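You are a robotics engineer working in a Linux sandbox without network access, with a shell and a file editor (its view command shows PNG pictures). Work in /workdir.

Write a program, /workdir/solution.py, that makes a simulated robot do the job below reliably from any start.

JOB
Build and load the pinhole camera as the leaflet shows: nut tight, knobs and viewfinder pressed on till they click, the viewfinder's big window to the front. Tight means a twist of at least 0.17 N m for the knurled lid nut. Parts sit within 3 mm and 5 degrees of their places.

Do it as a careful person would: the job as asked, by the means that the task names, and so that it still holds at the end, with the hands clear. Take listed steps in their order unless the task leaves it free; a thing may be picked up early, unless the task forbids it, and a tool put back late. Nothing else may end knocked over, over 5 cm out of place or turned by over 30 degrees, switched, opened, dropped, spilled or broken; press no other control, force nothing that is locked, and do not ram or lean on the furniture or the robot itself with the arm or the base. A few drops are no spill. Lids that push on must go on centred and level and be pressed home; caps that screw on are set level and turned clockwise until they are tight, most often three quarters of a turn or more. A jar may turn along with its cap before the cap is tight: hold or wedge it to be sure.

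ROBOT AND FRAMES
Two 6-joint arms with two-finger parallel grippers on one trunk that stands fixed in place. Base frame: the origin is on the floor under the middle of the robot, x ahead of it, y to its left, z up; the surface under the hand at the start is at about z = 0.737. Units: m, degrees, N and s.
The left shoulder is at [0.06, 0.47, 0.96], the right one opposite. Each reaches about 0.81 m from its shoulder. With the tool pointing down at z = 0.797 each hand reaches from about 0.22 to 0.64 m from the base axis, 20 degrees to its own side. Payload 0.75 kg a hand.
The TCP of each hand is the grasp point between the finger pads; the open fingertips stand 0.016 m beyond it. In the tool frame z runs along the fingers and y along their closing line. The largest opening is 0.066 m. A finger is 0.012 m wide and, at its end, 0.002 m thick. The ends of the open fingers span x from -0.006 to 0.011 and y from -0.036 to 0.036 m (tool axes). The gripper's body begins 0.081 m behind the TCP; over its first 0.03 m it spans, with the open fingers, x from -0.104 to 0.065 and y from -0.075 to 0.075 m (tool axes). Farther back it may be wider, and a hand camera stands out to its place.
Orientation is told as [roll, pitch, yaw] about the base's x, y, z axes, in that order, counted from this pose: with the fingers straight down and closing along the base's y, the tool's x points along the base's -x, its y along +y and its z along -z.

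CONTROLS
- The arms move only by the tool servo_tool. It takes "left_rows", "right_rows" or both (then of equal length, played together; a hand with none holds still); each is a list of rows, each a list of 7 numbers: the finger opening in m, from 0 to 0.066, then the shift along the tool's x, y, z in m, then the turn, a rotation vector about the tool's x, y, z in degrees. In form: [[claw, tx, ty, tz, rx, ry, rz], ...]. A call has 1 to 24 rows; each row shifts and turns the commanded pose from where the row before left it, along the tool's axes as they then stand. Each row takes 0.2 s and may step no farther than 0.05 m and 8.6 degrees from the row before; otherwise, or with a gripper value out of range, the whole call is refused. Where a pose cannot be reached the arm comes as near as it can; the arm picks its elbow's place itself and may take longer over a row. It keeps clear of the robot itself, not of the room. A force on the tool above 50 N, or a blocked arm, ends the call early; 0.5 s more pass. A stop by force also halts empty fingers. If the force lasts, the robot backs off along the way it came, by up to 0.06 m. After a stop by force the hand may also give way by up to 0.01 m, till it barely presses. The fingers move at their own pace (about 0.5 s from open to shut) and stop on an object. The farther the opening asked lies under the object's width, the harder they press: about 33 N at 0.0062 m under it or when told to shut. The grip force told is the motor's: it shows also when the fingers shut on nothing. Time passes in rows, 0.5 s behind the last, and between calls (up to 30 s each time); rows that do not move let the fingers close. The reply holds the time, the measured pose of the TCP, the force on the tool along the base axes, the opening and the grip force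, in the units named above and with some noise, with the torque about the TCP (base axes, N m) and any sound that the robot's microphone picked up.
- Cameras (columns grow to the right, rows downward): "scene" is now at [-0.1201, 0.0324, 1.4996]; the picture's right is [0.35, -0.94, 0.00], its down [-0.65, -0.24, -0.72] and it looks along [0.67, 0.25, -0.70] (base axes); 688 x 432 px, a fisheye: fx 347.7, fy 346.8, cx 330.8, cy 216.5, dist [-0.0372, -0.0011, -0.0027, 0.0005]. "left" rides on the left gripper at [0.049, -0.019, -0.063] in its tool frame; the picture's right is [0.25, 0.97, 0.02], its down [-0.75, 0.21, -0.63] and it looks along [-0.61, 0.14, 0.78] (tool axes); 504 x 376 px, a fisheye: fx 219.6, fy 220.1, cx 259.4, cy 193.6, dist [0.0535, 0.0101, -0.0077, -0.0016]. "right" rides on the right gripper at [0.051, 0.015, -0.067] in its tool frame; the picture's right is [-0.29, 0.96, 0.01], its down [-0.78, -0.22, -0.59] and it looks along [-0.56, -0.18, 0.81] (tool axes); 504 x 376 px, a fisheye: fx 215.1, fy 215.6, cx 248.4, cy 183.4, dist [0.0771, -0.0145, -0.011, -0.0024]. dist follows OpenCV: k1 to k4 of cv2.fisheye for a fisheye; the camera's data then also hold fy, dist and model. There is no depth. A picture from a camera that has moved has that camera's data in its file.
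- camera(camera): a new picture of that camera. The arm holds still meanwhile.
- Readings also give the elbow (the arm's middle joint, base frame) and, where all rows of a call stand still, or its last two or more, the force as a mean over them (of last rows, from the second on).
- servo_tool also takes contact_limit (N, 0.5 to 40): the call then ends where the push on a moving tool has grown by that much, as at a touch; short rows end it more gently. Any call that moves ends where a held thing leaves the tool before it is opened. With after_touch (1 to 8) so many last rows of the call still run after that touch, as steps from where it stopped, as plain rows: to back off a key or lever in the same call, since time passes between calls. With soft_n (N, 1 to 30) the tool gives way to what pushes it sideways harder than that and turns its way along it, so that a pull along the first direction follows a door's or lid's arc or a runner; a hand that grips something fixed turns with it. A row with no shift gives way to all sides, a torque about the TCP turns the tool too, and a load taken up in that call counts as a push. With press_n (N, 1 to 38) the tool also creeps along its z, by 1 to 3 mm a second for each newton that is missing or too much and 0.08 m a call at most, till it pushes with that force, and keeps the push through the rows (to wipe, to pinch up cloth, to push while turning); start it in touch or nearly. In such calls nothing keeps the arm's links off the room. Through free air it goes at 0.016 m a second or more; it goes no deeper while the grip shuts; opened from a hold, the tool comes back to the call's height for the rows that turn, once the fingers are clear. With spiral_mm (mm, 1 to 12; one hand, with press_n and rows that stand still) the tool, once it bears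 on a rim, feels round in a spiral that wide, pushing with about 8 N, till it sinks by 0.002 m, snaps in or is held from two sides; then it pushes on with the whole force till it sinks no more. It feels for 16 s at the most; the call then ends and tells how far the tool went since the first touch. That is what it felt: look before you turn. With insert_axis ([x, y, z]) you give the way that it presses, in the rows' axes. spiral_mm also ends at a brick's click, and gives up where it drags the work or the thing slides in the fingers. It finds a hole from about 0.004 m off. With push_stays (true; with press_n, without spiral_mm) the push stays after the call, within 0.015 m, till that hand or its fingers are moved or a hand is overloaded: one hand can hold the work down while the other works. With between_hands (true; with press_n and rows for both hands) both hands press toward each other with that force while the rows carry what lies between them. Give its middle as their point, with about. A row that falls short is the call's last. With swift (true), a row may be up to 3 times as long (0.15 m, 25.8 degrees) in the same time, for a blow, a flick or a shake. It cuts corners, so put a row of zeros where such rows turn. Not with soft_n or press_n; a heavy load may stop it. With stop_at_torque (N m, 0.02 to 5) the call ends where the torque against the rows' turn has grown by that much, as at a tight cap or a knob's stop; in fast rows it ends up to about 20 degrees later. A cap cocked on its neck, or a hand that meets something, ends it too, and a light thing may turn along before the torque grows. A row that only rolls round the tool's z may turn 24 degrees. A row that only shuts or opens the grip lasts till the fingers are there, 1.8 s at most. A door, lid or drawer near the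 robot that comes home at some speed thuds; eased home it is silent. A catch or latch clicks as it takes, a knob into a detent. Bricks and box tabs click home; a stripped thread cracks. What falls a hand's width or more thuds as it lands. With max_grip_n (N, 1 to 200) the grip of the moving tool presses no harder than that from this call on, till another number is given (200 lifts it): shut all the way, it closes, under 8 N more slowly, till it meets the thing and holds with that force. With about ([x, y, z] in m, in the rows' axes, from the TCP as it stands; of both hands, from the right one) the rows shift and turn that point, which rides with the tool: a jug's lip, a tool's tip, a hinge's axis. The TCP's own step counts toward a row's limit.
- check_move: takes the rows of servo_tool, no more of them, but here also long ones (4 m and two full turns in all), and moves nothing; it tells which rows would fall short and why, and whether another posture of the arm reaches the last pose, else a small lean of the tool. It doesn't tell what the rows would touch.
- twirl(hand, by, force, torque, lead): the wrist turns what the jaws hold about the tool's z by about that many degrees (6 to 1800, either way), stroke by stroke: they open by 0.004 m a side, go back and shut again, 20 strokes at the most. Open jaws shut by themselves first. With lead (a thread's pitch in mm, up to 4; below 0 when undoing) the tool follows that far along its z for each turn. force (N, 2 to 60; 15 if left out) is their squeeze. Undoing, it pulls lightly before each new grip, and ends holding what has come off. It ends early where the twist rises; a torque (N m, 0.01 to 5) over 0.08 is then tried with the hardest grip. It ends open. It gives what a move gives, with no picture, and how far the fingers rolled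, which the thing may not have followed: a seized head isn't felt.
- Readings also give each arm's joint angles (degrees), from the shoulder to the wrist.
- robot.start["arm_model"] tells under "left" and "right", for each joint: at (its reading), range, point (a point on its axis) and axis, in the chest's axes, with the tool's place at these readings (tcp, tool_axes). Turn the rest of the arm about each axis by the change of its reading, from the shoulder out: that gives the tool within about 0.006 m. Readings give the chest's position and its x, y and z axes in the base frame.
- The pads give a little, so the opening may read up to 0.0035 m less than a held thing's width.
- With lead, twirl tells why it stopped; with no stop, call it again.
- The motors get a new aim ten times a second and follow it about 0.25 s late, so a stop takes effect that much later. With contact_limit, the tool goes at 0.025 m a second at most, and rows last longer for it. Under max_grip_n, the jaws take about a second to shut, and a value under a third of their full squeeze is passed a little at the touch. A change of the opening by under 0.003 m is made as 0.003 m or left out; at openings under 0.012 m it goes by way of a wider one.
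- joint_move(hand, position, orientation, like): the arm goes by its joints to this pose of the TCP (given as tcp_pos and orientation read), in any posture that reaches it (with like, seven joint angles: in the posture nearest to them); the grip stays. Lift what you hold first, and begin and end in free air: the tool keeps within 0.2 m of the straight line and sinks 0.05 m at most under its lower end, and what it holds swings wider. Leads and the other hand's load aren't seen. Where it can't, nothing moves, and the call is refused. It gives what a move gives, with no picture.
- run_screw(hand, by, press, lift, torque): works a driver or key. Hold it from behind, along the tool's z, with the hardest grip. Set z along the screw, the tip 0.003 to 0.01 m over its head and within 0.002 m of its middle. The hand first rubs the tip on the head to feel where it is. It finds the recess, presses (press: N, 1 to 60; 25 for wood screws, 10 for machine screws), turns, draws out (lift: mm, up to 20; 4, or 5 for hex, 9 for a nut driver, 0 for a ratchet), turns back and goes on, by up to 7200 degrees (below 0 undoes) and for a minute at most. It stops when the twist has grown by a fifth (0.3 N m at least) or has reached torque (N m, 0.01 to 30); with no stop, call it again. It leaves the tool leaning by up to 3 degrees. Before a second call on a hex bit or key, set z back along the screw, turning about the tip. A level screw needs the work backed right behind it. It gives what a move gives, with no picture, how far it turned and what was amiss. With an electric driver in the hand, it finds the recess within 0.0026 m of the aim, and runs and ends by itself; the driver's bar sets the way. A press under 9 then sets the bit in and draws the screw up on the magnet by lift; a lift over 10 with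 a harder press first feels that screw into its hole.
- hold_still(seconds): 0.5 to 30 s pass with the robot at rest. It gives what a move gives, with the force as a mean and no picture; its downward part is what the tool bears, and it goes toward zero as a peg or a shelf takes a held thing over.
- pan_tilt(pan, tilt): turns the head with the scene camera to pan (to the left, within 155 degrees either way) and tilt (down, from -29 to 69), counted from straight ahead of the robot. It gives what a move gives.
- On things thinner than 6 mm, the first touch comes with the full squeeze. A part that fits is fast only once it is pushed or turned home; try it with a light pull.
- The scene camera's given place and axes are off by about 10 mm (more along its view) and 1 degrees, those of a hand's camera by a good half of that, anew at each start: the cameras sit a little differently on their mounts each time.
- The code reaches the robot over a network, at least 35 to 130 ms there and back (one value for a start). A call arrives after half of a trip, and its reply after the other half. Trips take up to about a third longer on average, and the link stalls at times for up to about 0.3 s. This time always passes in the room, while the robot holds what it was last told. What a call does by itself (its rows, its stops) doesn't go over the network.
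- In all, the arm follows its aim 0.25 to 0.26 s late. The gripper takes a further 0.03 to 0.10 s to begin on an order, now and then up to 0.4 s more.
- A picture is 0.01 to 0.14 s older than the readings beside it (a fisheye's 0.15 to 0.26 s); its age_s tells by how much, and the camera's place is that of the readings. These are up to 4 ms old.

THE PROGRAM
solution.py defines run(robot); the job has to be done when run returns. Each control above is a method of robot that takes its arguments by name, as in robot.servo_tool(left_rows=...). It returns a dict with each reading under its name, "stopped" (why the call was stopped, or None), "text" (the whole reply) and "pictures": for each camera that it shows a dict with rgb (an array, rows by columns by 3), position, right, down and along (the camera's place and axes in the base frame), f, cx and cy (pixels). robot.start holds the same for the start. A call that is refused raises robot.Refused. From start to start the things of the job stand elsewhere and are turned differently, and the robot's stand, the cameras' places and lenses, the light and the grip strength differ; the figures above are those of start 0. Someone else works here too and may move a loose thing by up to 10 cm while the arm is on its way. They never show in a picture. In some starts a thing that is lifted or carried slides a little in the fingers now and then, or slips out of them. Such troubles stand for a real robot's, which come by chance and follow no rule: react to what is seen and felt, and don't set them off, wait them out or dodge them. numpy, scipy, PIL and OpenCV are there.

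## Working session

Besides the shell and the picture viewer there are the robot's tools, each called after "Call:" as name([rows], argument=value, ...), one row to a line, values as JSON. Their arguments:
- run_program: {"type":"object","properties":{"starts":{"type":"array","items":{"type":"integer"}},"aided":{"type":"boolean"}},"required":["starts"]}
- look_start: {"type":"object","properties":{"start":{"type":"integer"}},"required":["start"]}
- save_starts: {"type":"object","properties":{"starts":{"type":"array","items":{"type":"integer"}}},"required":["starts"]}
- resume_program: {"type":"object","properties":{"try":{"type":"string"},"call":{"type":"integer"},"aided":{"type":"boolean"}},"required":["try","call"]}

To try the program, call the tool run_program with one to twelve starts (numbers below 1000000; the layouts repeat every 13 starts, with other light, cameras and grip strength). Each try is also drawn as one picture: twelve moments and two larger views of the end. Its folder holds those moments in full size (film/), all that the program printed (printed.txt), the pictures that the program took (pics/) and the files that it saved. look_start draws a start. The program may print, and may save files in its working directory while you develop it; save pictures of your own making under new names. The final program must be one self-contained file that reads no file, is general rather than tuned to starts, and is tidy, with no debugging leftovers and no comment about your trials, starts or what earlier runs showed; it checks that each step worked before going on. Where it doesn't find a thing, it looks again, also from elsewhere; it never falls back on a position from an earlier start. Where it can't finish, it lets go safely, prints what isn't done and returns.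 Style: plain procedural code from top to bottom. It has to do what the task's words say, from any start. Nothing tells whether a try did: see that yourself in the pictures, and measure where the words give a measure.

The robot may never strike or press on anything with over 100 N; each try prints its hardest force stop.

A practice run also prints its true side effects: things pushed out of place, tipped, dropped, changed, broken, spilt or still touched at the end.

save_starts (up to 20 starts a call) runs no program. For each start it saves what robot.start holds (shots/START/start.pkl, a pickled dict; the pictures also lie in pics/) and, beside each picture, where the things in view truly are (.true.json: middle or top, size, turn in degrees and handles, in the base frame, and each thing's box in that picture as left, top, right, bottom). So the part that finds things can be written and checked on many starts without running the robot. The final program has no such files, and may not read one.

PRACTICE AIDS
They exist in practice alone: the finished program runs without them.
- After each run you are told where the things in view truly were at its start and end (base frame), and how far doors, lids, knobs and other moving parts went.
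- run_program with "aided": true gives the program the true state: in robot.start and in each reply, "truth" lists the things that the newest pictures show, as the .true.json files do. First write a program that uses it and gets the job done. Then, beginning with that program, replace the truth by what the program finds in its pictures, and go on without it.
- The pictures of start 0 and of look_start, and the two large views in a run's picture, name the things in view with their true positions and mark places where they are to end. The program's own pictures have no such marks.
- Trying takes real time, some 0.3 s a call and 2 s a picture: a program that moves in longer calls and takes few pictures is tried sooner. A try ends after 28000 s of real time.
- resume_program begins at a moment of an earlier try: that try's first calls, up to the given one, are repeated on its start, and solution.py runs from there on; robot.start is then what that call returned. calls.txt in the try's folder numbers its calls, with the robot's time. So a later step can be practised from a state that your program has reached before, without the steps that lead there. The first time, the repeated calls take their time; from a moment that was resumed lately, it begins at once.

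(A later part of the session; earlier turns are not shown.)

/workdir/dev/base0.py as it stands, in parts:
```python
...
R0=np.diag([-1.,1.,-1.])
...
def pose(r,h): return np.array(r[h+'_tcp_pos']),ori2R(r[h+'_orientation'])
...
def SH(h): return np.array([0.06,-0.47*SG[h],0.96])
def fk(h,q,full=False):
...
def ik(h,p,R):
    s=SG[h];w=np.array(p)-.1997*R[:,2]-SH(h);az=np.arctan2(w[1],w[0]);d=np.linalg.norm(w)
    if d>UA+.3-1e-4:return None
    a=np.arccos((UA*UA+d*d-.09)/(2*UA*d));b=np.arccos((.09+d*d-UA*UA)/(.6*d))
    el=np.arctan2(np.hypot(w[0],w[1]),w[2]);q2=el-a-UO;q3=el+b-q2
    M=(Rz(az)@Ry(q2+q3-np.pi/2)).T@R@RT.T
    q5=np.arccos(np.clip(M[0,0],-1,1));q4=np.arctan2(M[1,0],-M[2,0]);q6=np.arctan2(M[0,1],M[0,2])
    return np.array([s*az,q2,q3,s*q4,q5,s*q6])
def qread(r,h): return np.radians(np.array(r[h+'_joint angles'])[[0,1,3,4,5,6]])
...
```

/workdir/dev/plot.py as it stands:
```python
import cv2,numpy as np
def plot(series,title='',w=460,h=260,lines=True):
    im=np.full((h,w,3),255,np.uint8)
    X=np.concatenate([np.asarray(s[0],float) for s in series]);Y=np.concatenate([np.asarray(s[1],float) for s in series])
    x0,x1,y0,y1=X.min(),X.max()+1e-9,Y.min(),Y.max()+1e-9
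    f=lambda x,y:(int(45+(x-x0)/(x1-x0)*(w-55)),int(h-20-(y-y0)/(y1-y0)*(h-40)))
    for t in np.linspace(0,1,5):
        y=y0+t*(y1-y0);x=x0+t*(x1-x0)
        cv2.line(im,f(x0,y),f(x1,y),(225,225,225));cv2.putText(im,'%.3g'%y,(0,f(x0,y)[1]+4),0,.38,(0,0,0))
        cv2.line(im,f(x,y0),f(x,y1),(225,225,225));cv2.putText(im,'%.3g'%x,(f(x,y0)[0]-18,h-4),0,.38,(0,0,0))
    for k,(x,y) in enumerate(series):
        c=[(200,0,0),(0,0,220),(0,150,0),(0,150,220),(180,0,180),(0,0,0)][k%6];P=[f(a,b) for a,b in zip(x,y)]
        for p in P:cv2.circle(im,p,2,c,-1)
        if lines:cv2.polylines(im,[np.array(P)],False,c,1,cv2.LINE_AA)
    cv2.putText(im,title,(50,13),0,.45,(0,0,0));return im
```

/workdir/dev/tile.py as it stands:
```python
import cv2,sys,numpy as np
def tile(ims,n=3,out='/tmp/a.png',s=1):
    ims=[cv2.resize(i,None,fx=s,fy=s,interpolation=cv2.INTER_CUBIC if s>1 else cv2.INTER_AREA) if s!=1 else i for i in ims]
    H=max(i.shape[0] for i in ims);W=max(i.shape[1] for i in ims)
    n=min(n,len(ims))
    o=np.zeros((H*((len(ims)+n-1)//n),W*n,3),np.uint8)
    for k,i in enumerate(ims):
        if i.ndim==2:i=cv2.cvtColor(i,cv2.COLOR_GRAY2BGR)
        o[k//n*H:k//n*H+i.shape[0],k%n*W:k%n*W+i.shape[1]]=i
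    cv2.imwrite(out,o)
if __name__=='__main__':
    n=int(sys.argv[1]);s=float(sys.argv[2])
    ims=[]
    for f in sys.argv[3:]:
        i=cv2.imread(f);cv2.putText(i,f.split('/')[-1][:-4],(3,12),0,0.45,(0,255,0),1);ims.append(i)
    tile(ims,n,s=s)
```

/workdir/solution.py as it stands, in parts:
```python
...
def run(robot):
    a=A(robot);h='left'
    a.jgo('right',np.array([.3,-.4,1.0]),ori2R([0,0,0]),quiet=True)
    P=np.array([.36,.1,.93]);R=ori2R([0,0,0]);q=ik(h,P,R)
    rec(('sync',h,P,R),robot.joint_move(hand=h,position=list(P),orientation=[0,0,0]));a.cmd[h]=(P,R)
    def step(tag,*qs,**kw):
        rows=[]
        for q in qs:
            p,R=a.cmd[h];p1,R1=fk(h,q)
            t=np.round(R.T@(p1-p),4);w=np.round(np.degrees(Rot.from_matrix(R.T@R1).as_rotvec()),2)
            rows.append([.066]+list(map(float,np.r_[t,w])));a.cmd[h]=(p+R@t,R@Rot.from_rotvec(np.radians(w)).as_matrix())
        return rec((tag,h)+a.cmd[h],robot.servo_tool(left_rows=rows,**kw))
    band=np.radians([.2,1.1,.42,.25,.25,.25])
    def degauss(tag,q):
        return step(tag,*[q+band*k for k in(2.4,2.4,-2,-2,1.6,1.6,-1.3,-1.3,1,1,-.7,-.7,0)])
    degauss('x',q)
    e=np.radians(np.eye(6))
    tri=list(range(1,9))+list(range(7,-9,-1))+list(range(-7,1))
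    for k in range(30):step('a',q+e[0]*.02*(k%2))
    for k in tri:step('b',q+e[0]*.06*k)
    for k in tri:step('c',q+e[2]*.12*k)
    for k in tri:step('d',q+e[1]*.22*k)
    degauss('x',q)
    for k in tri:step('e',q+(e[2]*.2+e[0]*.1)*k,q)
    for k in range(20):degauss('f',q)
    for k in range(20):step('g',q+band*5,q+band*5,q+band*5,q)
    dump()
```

Call:
run_program(starts=[5], aided=true)

```text
start 5: the program crashed; ended at 4 s after 3 calls; force stops 0; side effects: none; picture: runs/010_start5/film.png
truly, at the start (base frame, m): pinhole camera body middle [0.56, 0.027, 0.785], turned -1.0 degrees; film roll middle [0.657, 0.125, 0.771], turned 71.0 degrees; empty spool middle [0.416, 0.112, 0.771], turned -15.0 degrees; frame mask middle [0.572, 0.314, 0.776], turned -120.0 degrees; pinhole plate middle [0.536, 0.335, 0.776], turned -120.0 degrees; shutter slide middle [0.5, 0.356, 0.778], turned 60.0 degrees; camera lid middle [0.6, -0.241, 0.748], turned -105.0 degrees; knurled lid nut middle [0.548, -0.058, 0.747], turned 126.0 degrees; winding knob middle [0.468, -0.189, 0.758], turned 21.0 degrees; winding knob middle [0.485, -0.228, 0.758], turned -78.0 degrees; viewfinder middle [0.542, 0.122, 0.751], turned 15.0 degrees; knob holder middle [0.476, -0.209, 0.75], turned -67.0 degrees; slide holder middle [0.535, 0.336, 0.749], turned -120.0 degrees
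truly, at the end (base frame, m): pinhole camera body middle [0.56, 0.027, 0.785], turned -1.0 degrees; film roll middle [0.657, 0.125, 0.771], turned 71.0 degrees; empty spool middle [0.416, 0.112, 0.771], turned -15.0 degrees; frame mask middle [0.572, 0.314, 0.776], turned -120.0 degrees; pinhole plate middle [0.536, 0.335, 0.776], turned -120.0 degrees; shutter slide middle [0.5, 0.356, 0.778], turned 60.0 degrees; camera lid middle [0.6, -0.241, 0.748], turned -105.0 degrees; winding knob middle [0.468, -0.189, 0.758], turned 21.0 degrees; winding knob middle [0.485, -0.228, 0.758], turned -78.0 degrees; viewfinder middle [0.542, 0.122, 0.751], turned 15.0 degrees; slide holder middle [0.535, 0.336, 0.749], turned -120.0 degrees; knob holder middle [0.476, -0.209, 0.75], turned -67.0 degrees
Traceback (most recent call last):
  File "solution.py", line 115, in run
    degauss('x',q)
    ~~~~~~~^^^^^^^
  File "solution.py", line 114, in degauss
    return step(tag,*[q+band*k for k in(2.4,2.4,-2,-2,1.6,1.6,-1.3,-1.3,1,1,-.7,-.7,0)])
  File "solution.py", line 111, in step
    return rec((tag,h)+a.cmd[h],robot.servo_tool(left_rows=rows,**kw))
                                ~~~~~~~~~~~~~~~~^^^^^^^^^^^^^^^^^^^^^
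Refused: row 3 steps farther than a row can; nothing moved
```

```bash
cd /workdir; cat > /tmp/t.py <<'E'
exec(open('dev/v.py').read())
from plot import plot
L=pickle.load(open(f'runs/010_start5/log.pkl','rb'));h='left';ims=[];q0=ik(h,[.36,.1,.93],R0)/DEG
for tag in 'abcdefg':
    D=[(t,r) for t,r in L if t[0]==tag];n=np.arange(len(D))
    q=np.array([ik(h,*pose(r,h)) for t,r in D])/DEG-q0;qc=np.array([ik(h,t[2],t[3]) for t,r in D])/DEG-q0;j={'c':2,'d':1}.get(tag,0)
    ims+=[plot([(n,q[:,0]),(n,q[:,1]-1.4),(n,q[:,2]),(n,qc[:,j])],tag,520,190),plot([(n,q[:,3]),(n,q[:,4]),(n,q[:,5])],tag,520,190),plot([(n,[r['left_force'][k] for t,r in D]) for k in range(3)],'F',520,190)]
tile(ims,3)
E
python3 /tmp/t.py
```

```text
Traceback (most recent call last):
  File "/tmp/t.py", line 3, in <module>
    L=pickle.load(open(f'runs/010_start5/log.pkl','rb'));h='left';ims=[];q0=ik(h,[.36,.1,.93],R0)/DEG
                  ~~~~^^^^^^^^^^^^^^^^^^^^^^^^^^^^^^^^^
FileNotFoundError: [Errno 2] No such file or directory: 'runs/010_start5/log.pkl'
```

View /tmp/a.png

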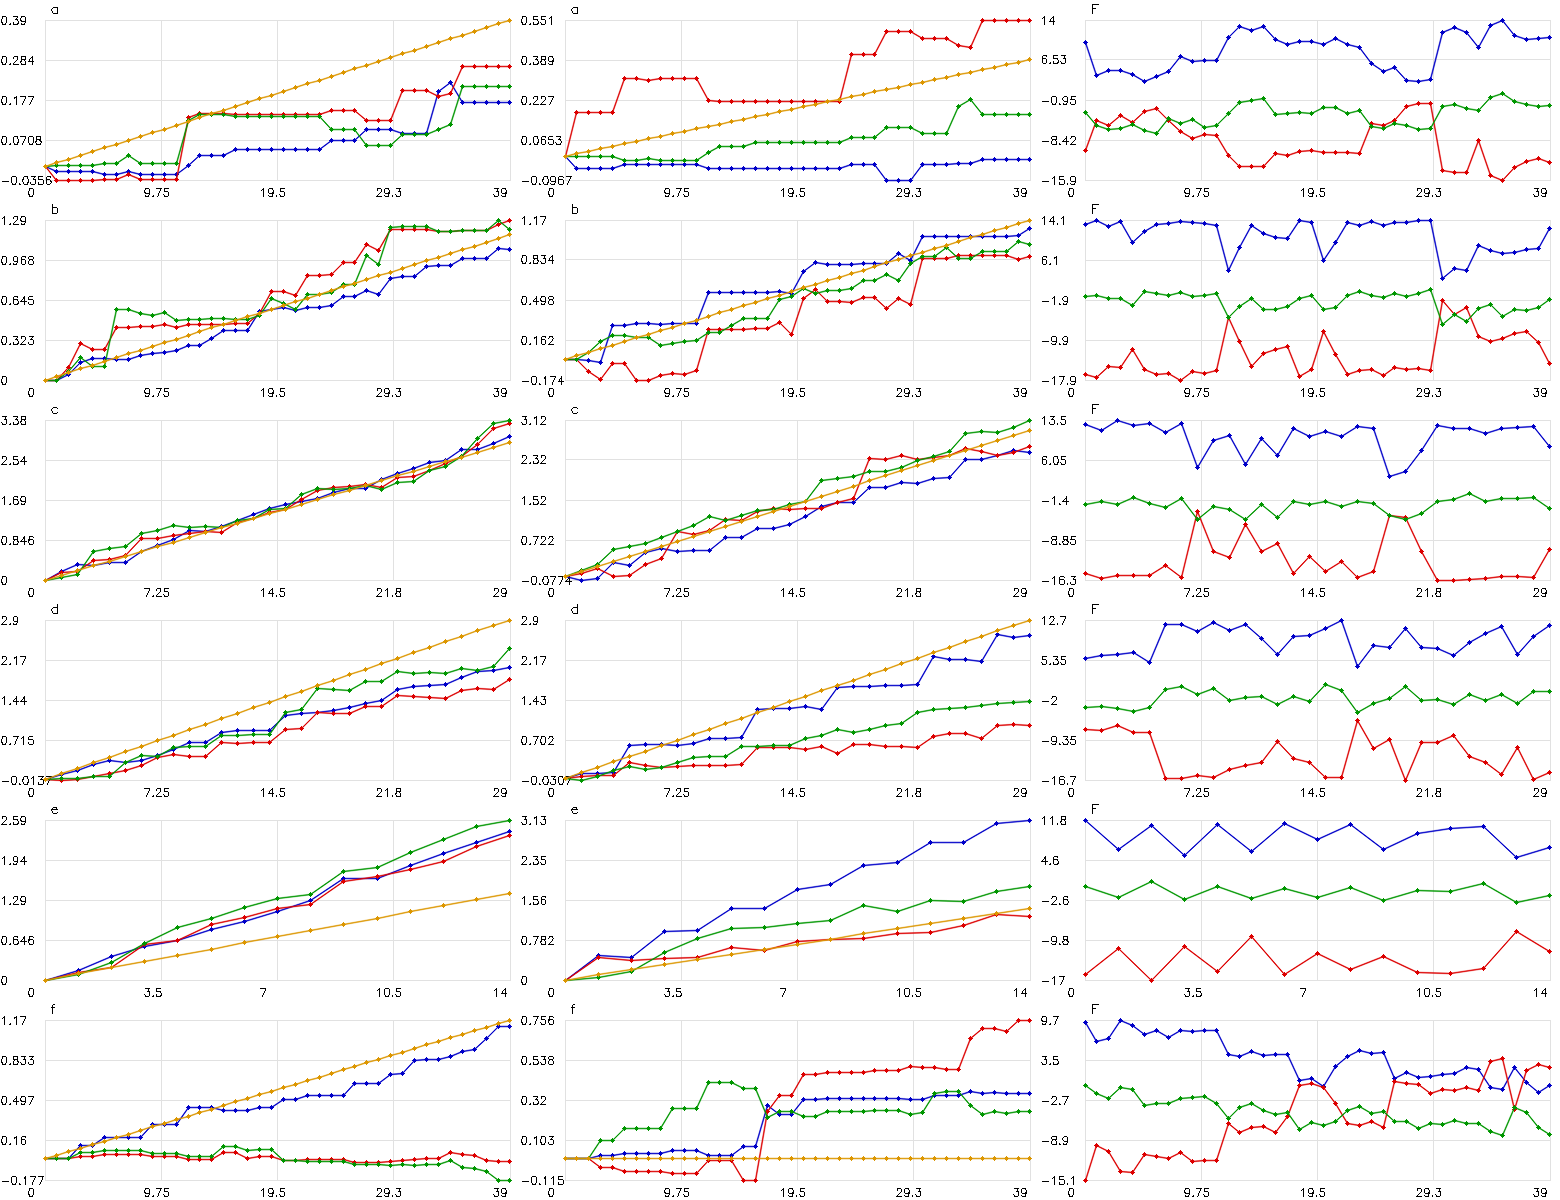

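```bash
cd /workdir; sed -i 's/for k in(2.4,2.4,-2,-2,1.6,1.6,-1.3,-1.3,1,1,-.7,-.7,0)/for k in(2.4,2.4,0,-2,-2,0,1.6,1.6,0,-1.3,-1.3,1,1,-.7,-.7,0)/; s/q+band\*5,q+band\*5,q+band\*5,q)/q+band*2,q+band*4,q+band*4,q+band*2,q)/' solution.py; sed -i 's/010_/011_/; s/520,190/450,150/g' /tmp/t.py
```

```text
(no output)
```

Call:
run_program(starts=[5], aided=true)

```text
start 5: the program ran to its end; ended at 254 s after 202 calls; force stops 0; side effects: none; picture: runs/011_start5/film.png
truly, at the start (base frame, m): pinhole camera body middle [0.56, 0.027, 0.785], turned -1.0 degrees; film roll middle [0.657, 0.125, 0.771], turned 71.0 degrees; empty spool middle [0.416, 0.112, 0.771], turned -15.0 degrees; frame mask middle [0.572, 0.314, 0.776], turned -120.0 degrees; pinhole plate middle [0.536, 0.335, 0.776], turned -120.0 degrees; shutter slide middle [0.5, 0.356, 0.778], turned 60.0 degrees; camera lid middle [0.6, -0.241, 0.748], turned -105.0 degrees; knurled lid nut middle [0.548, -0.058, 0.747], turned 126.0 degrees; winding knob middle [0.468, -0.189, 0.758], turned 21.0 degrees; winding knob middle [0.485, -0.228, 0.758], turned -78.0 degrees; viewfinder middle [0.542, 0.122, 0.751], turned 15.0 degrees; knob holder middle [0.476, -0.209, 0.75], turned -67.0 degrees; slide holder middle [0.535, 0.336, 0.749], turned -120.0 degrees
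truly, at the end (base frame, m): pinhole camera body middle [0.56, 0.027, 0.785], turned -1.0 degrees; film roll middle [0.657, 0.125, 0.771], turned 71.0 degrees; empty spool middle [0.416, 0.112, 0.771], turned -15.0 degrees; frame mask middle [0.572, 0.314, 0.776], turned -120.0 degrees; pinhole plate middle [0.536, 0.335, 0.776], turned -120.0 degrees; shutter slide middle [0.5, 0.356, 0.778], turned 60.0 degrees; camera lid middle [0.6, -0.241, 0.748], turned -105.0 degrees; winding knob middle [0.468, -0.189, 0.758], turned 21.0 degrees; winding knob middle [0.485, -0.228, 0.758], turned -78.0 degrees; viewfinder middle [0.542, 0.122, 0.751], turned 15.0 degrees; slide holder middle [0.535, 0.336, 0.749], turned -120.0 degrees; knob holder middle [0.476, -0.209, 0.75], turned -67.0 degrees
```

```bash
cd /workdir; python3 /tmp/t.py
```

```text
(no output)
```

View /tmp/a.png

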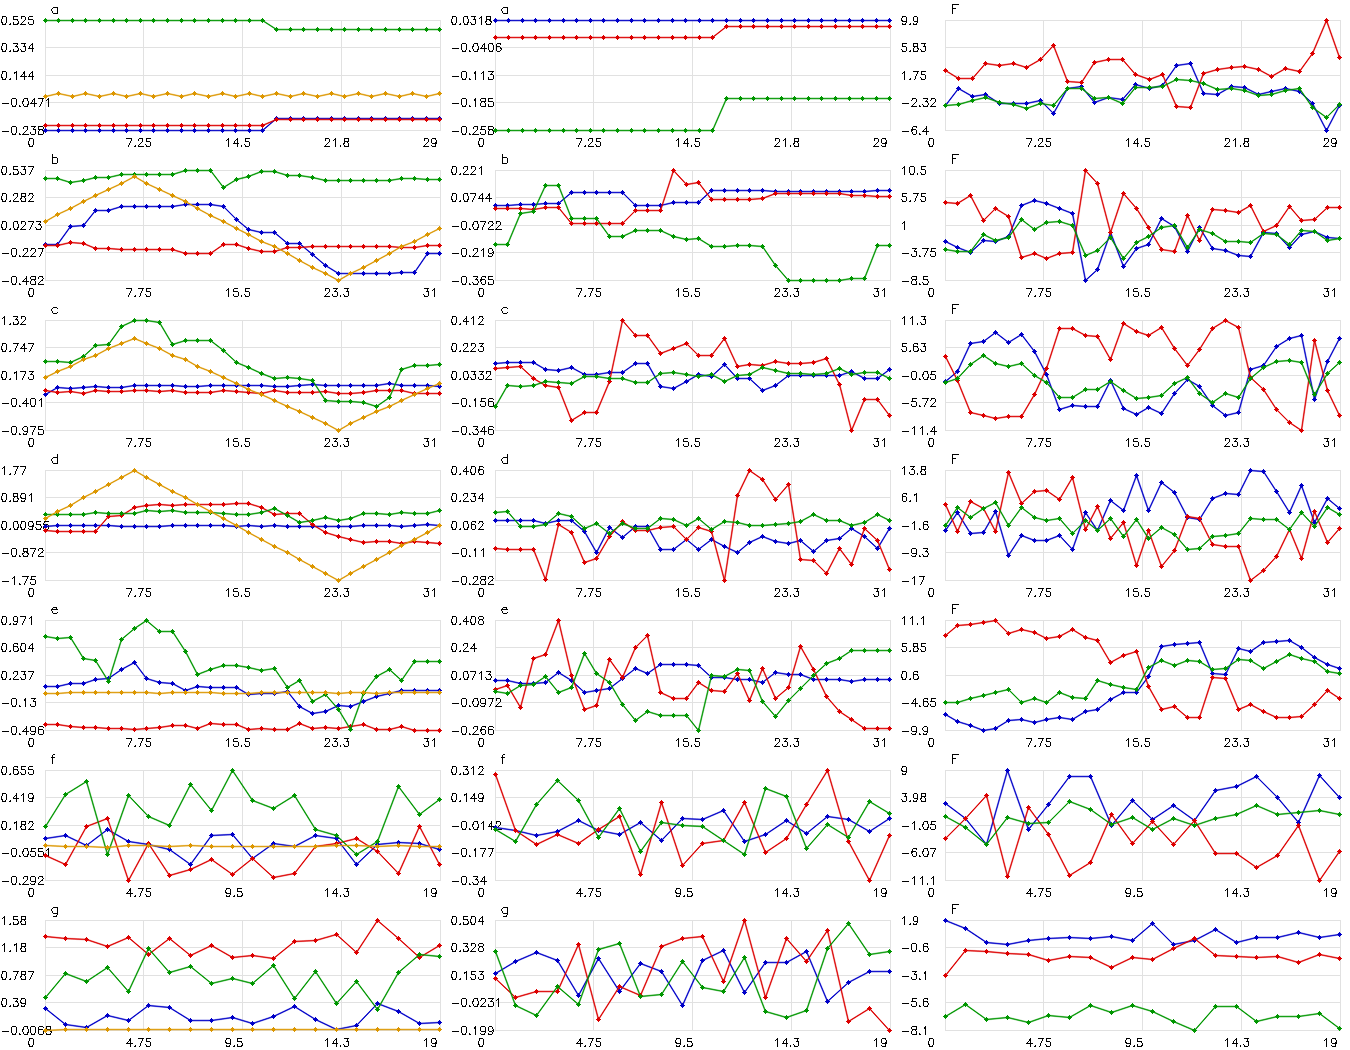

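```bash
cd /workdir; cat > /tmp/t.py <<'E'
exec(open('dev/v.py').read())
from plot import plot
S=[[] for _ in range(6)]
def tau(r,h):
    p,R,J=fk(h,qread(r,h),True);F=np.array(r[h+'_force']);return J.T@np.r_[F,np.cross(-.1997*R[:,2],F)]
for run,tags,hs in(('007_start0',['stair'],HANDS),('007_start1',['stair'],HANDS),('011_start5',list('bcd'),['left'])):
    L=pickle.load(open(f'runs/{run}/log.pkl','rb'))
    for h in hs:
        D=[(t,r) for t,r in L if t[0] in tags and t[1]==h]
        q=np.array([ik(h,*pose(r,h)) for t,r in D])/DEG;qc=np.array([ik(h,t[2],t[3]) for t,r in D])/DEG
        T=np.array([tau(r,h) for t,r in D])
        for j in range(3):S[j].append((qc[:,j]-q[:,j],T[:,j]));S[3+j].append((np.diff(q[:,j]),T[1:,j]))
tile([plot(s,'tau vs cmd-q' if k<3 else 'tau vs last step',450,230,lines=False) for k,s in enumerate(S)],3)
L=pickle.load(open(f'runs/007_start1/log.pkl','rb'));h='left'
D=[(t,r) for t,r in L if t[0]=='go' and t[1]==h][10:]
for a,b,c in zip(D,D[1:],D[2:]):
    dq=(qread(b[1],h)-qread(a[1],h))/DEG
    if abs(dq).max()>1 and abs(qread(b[1],h)-qread(c[1],h)).max()<.02:
        q=qread(c[1],h);w=fk(h,q)[0]-.1*fk(h,q)[1][:,2]-SH(h)
        print(dq[:3].round(0),'r',np.hypot(*w[:2]).round(2),tau(c[1],h)[:3].round(1),((ik(h,*c[0][2:])-q)/DEG)[:3].round(2),'after',((pose(c[1],h)[0]-pose(b[1],h)[0])*1e3).round(1))
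E
python3 /tmp/t.py
```

```text
[  0. -12.  21.] r 0.42 [-0.1  2.7 -2.1] [-0.03 -1.13  0.07] after [-0.4  0.3 -0.9]
[ 10.  45. -71.] r 0.56 [-0.5 -1.6  1.1] [ 0.23 -0.26  0.83] after [ 0.2 -0.5  0.1]
[-17. -23.  39.] r 0.5 [-0.2  3.6 -1.8] [-0.09 -1.54  0.2 ] after [-0.1  0.3  0. ]
[ -8. -17.  26.] r 0.44 [ 0.5  3.1 -2.1] [-0.24 -1.42  0.57] after [-0.1  0.2 -0.2]
[ 4.  5. -7.] r 0.49 [-0.7 -1.3  2.2] [ 0.02  0.76 -0.7 ] after [-0.1 -0.8 -0.7]
[-5.  0.  5.] r 0.49 [ 0.4  2.1 -0.9] [-0.41 -0.9   0.38] after [0.3 0.2 0. ]
[  8.  17. -43.] r 0.55 [-0.1 -1.7  1.1] [ 0.2   0.41 -0.51] after [0.1 0.  0. ]
[ 1. -1. 14.] r 0.54 [-0.3  5.1 -0.8] [ 0.12 -1.84  0.47] after [0. 0. 0.]
[ -4. -27.  39.] r 0.45 [ 0.5  3.4 -2. ] [-0.27 -0.84 -0.44] after [-0.4  0.5  0.5]
[10. -8. 19.] r 0.41 [ 0.   2.8 -2.1] [-0.01 -1.2   0.53] after [-0.1  0.2 -0.1]
[ -5.  27. -53.] r 0.52 [-0.3 -1.7  2.2] [-0.21  0.73 -0.88] after [-0.1 -0.5  0.9]
[ 2. -8. 26.] r 0.49 [-0.3  3.2 -2.2] [-0.01 -1.53  0.39] after [-0.1 -0.1 -0.1]
[ -1.  25. -51.] r 0.56 [-0.2 -2.1  0.8] [-0.33 -0.13  0.72] after [ 0.1 -0.3  0.3]
[-2. -5.  8.] r 0.48 [-0.1  3.3 -0.1] [-0.12 -1.27 -0.14] after [0.1 0.7 0.2]
[ 3.  5. -8.] r 0.56 [-0.7 -1.6  1.4] [-0.05  0.62 -1.12] after [-0.2  0.1 -0.7]
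[ -7. -29.  48.] r 0.48 [ 0.3  3.3 -2. ] [-0.3  -1.61  0.18] after [-0.7  0.5 -0.6]
```

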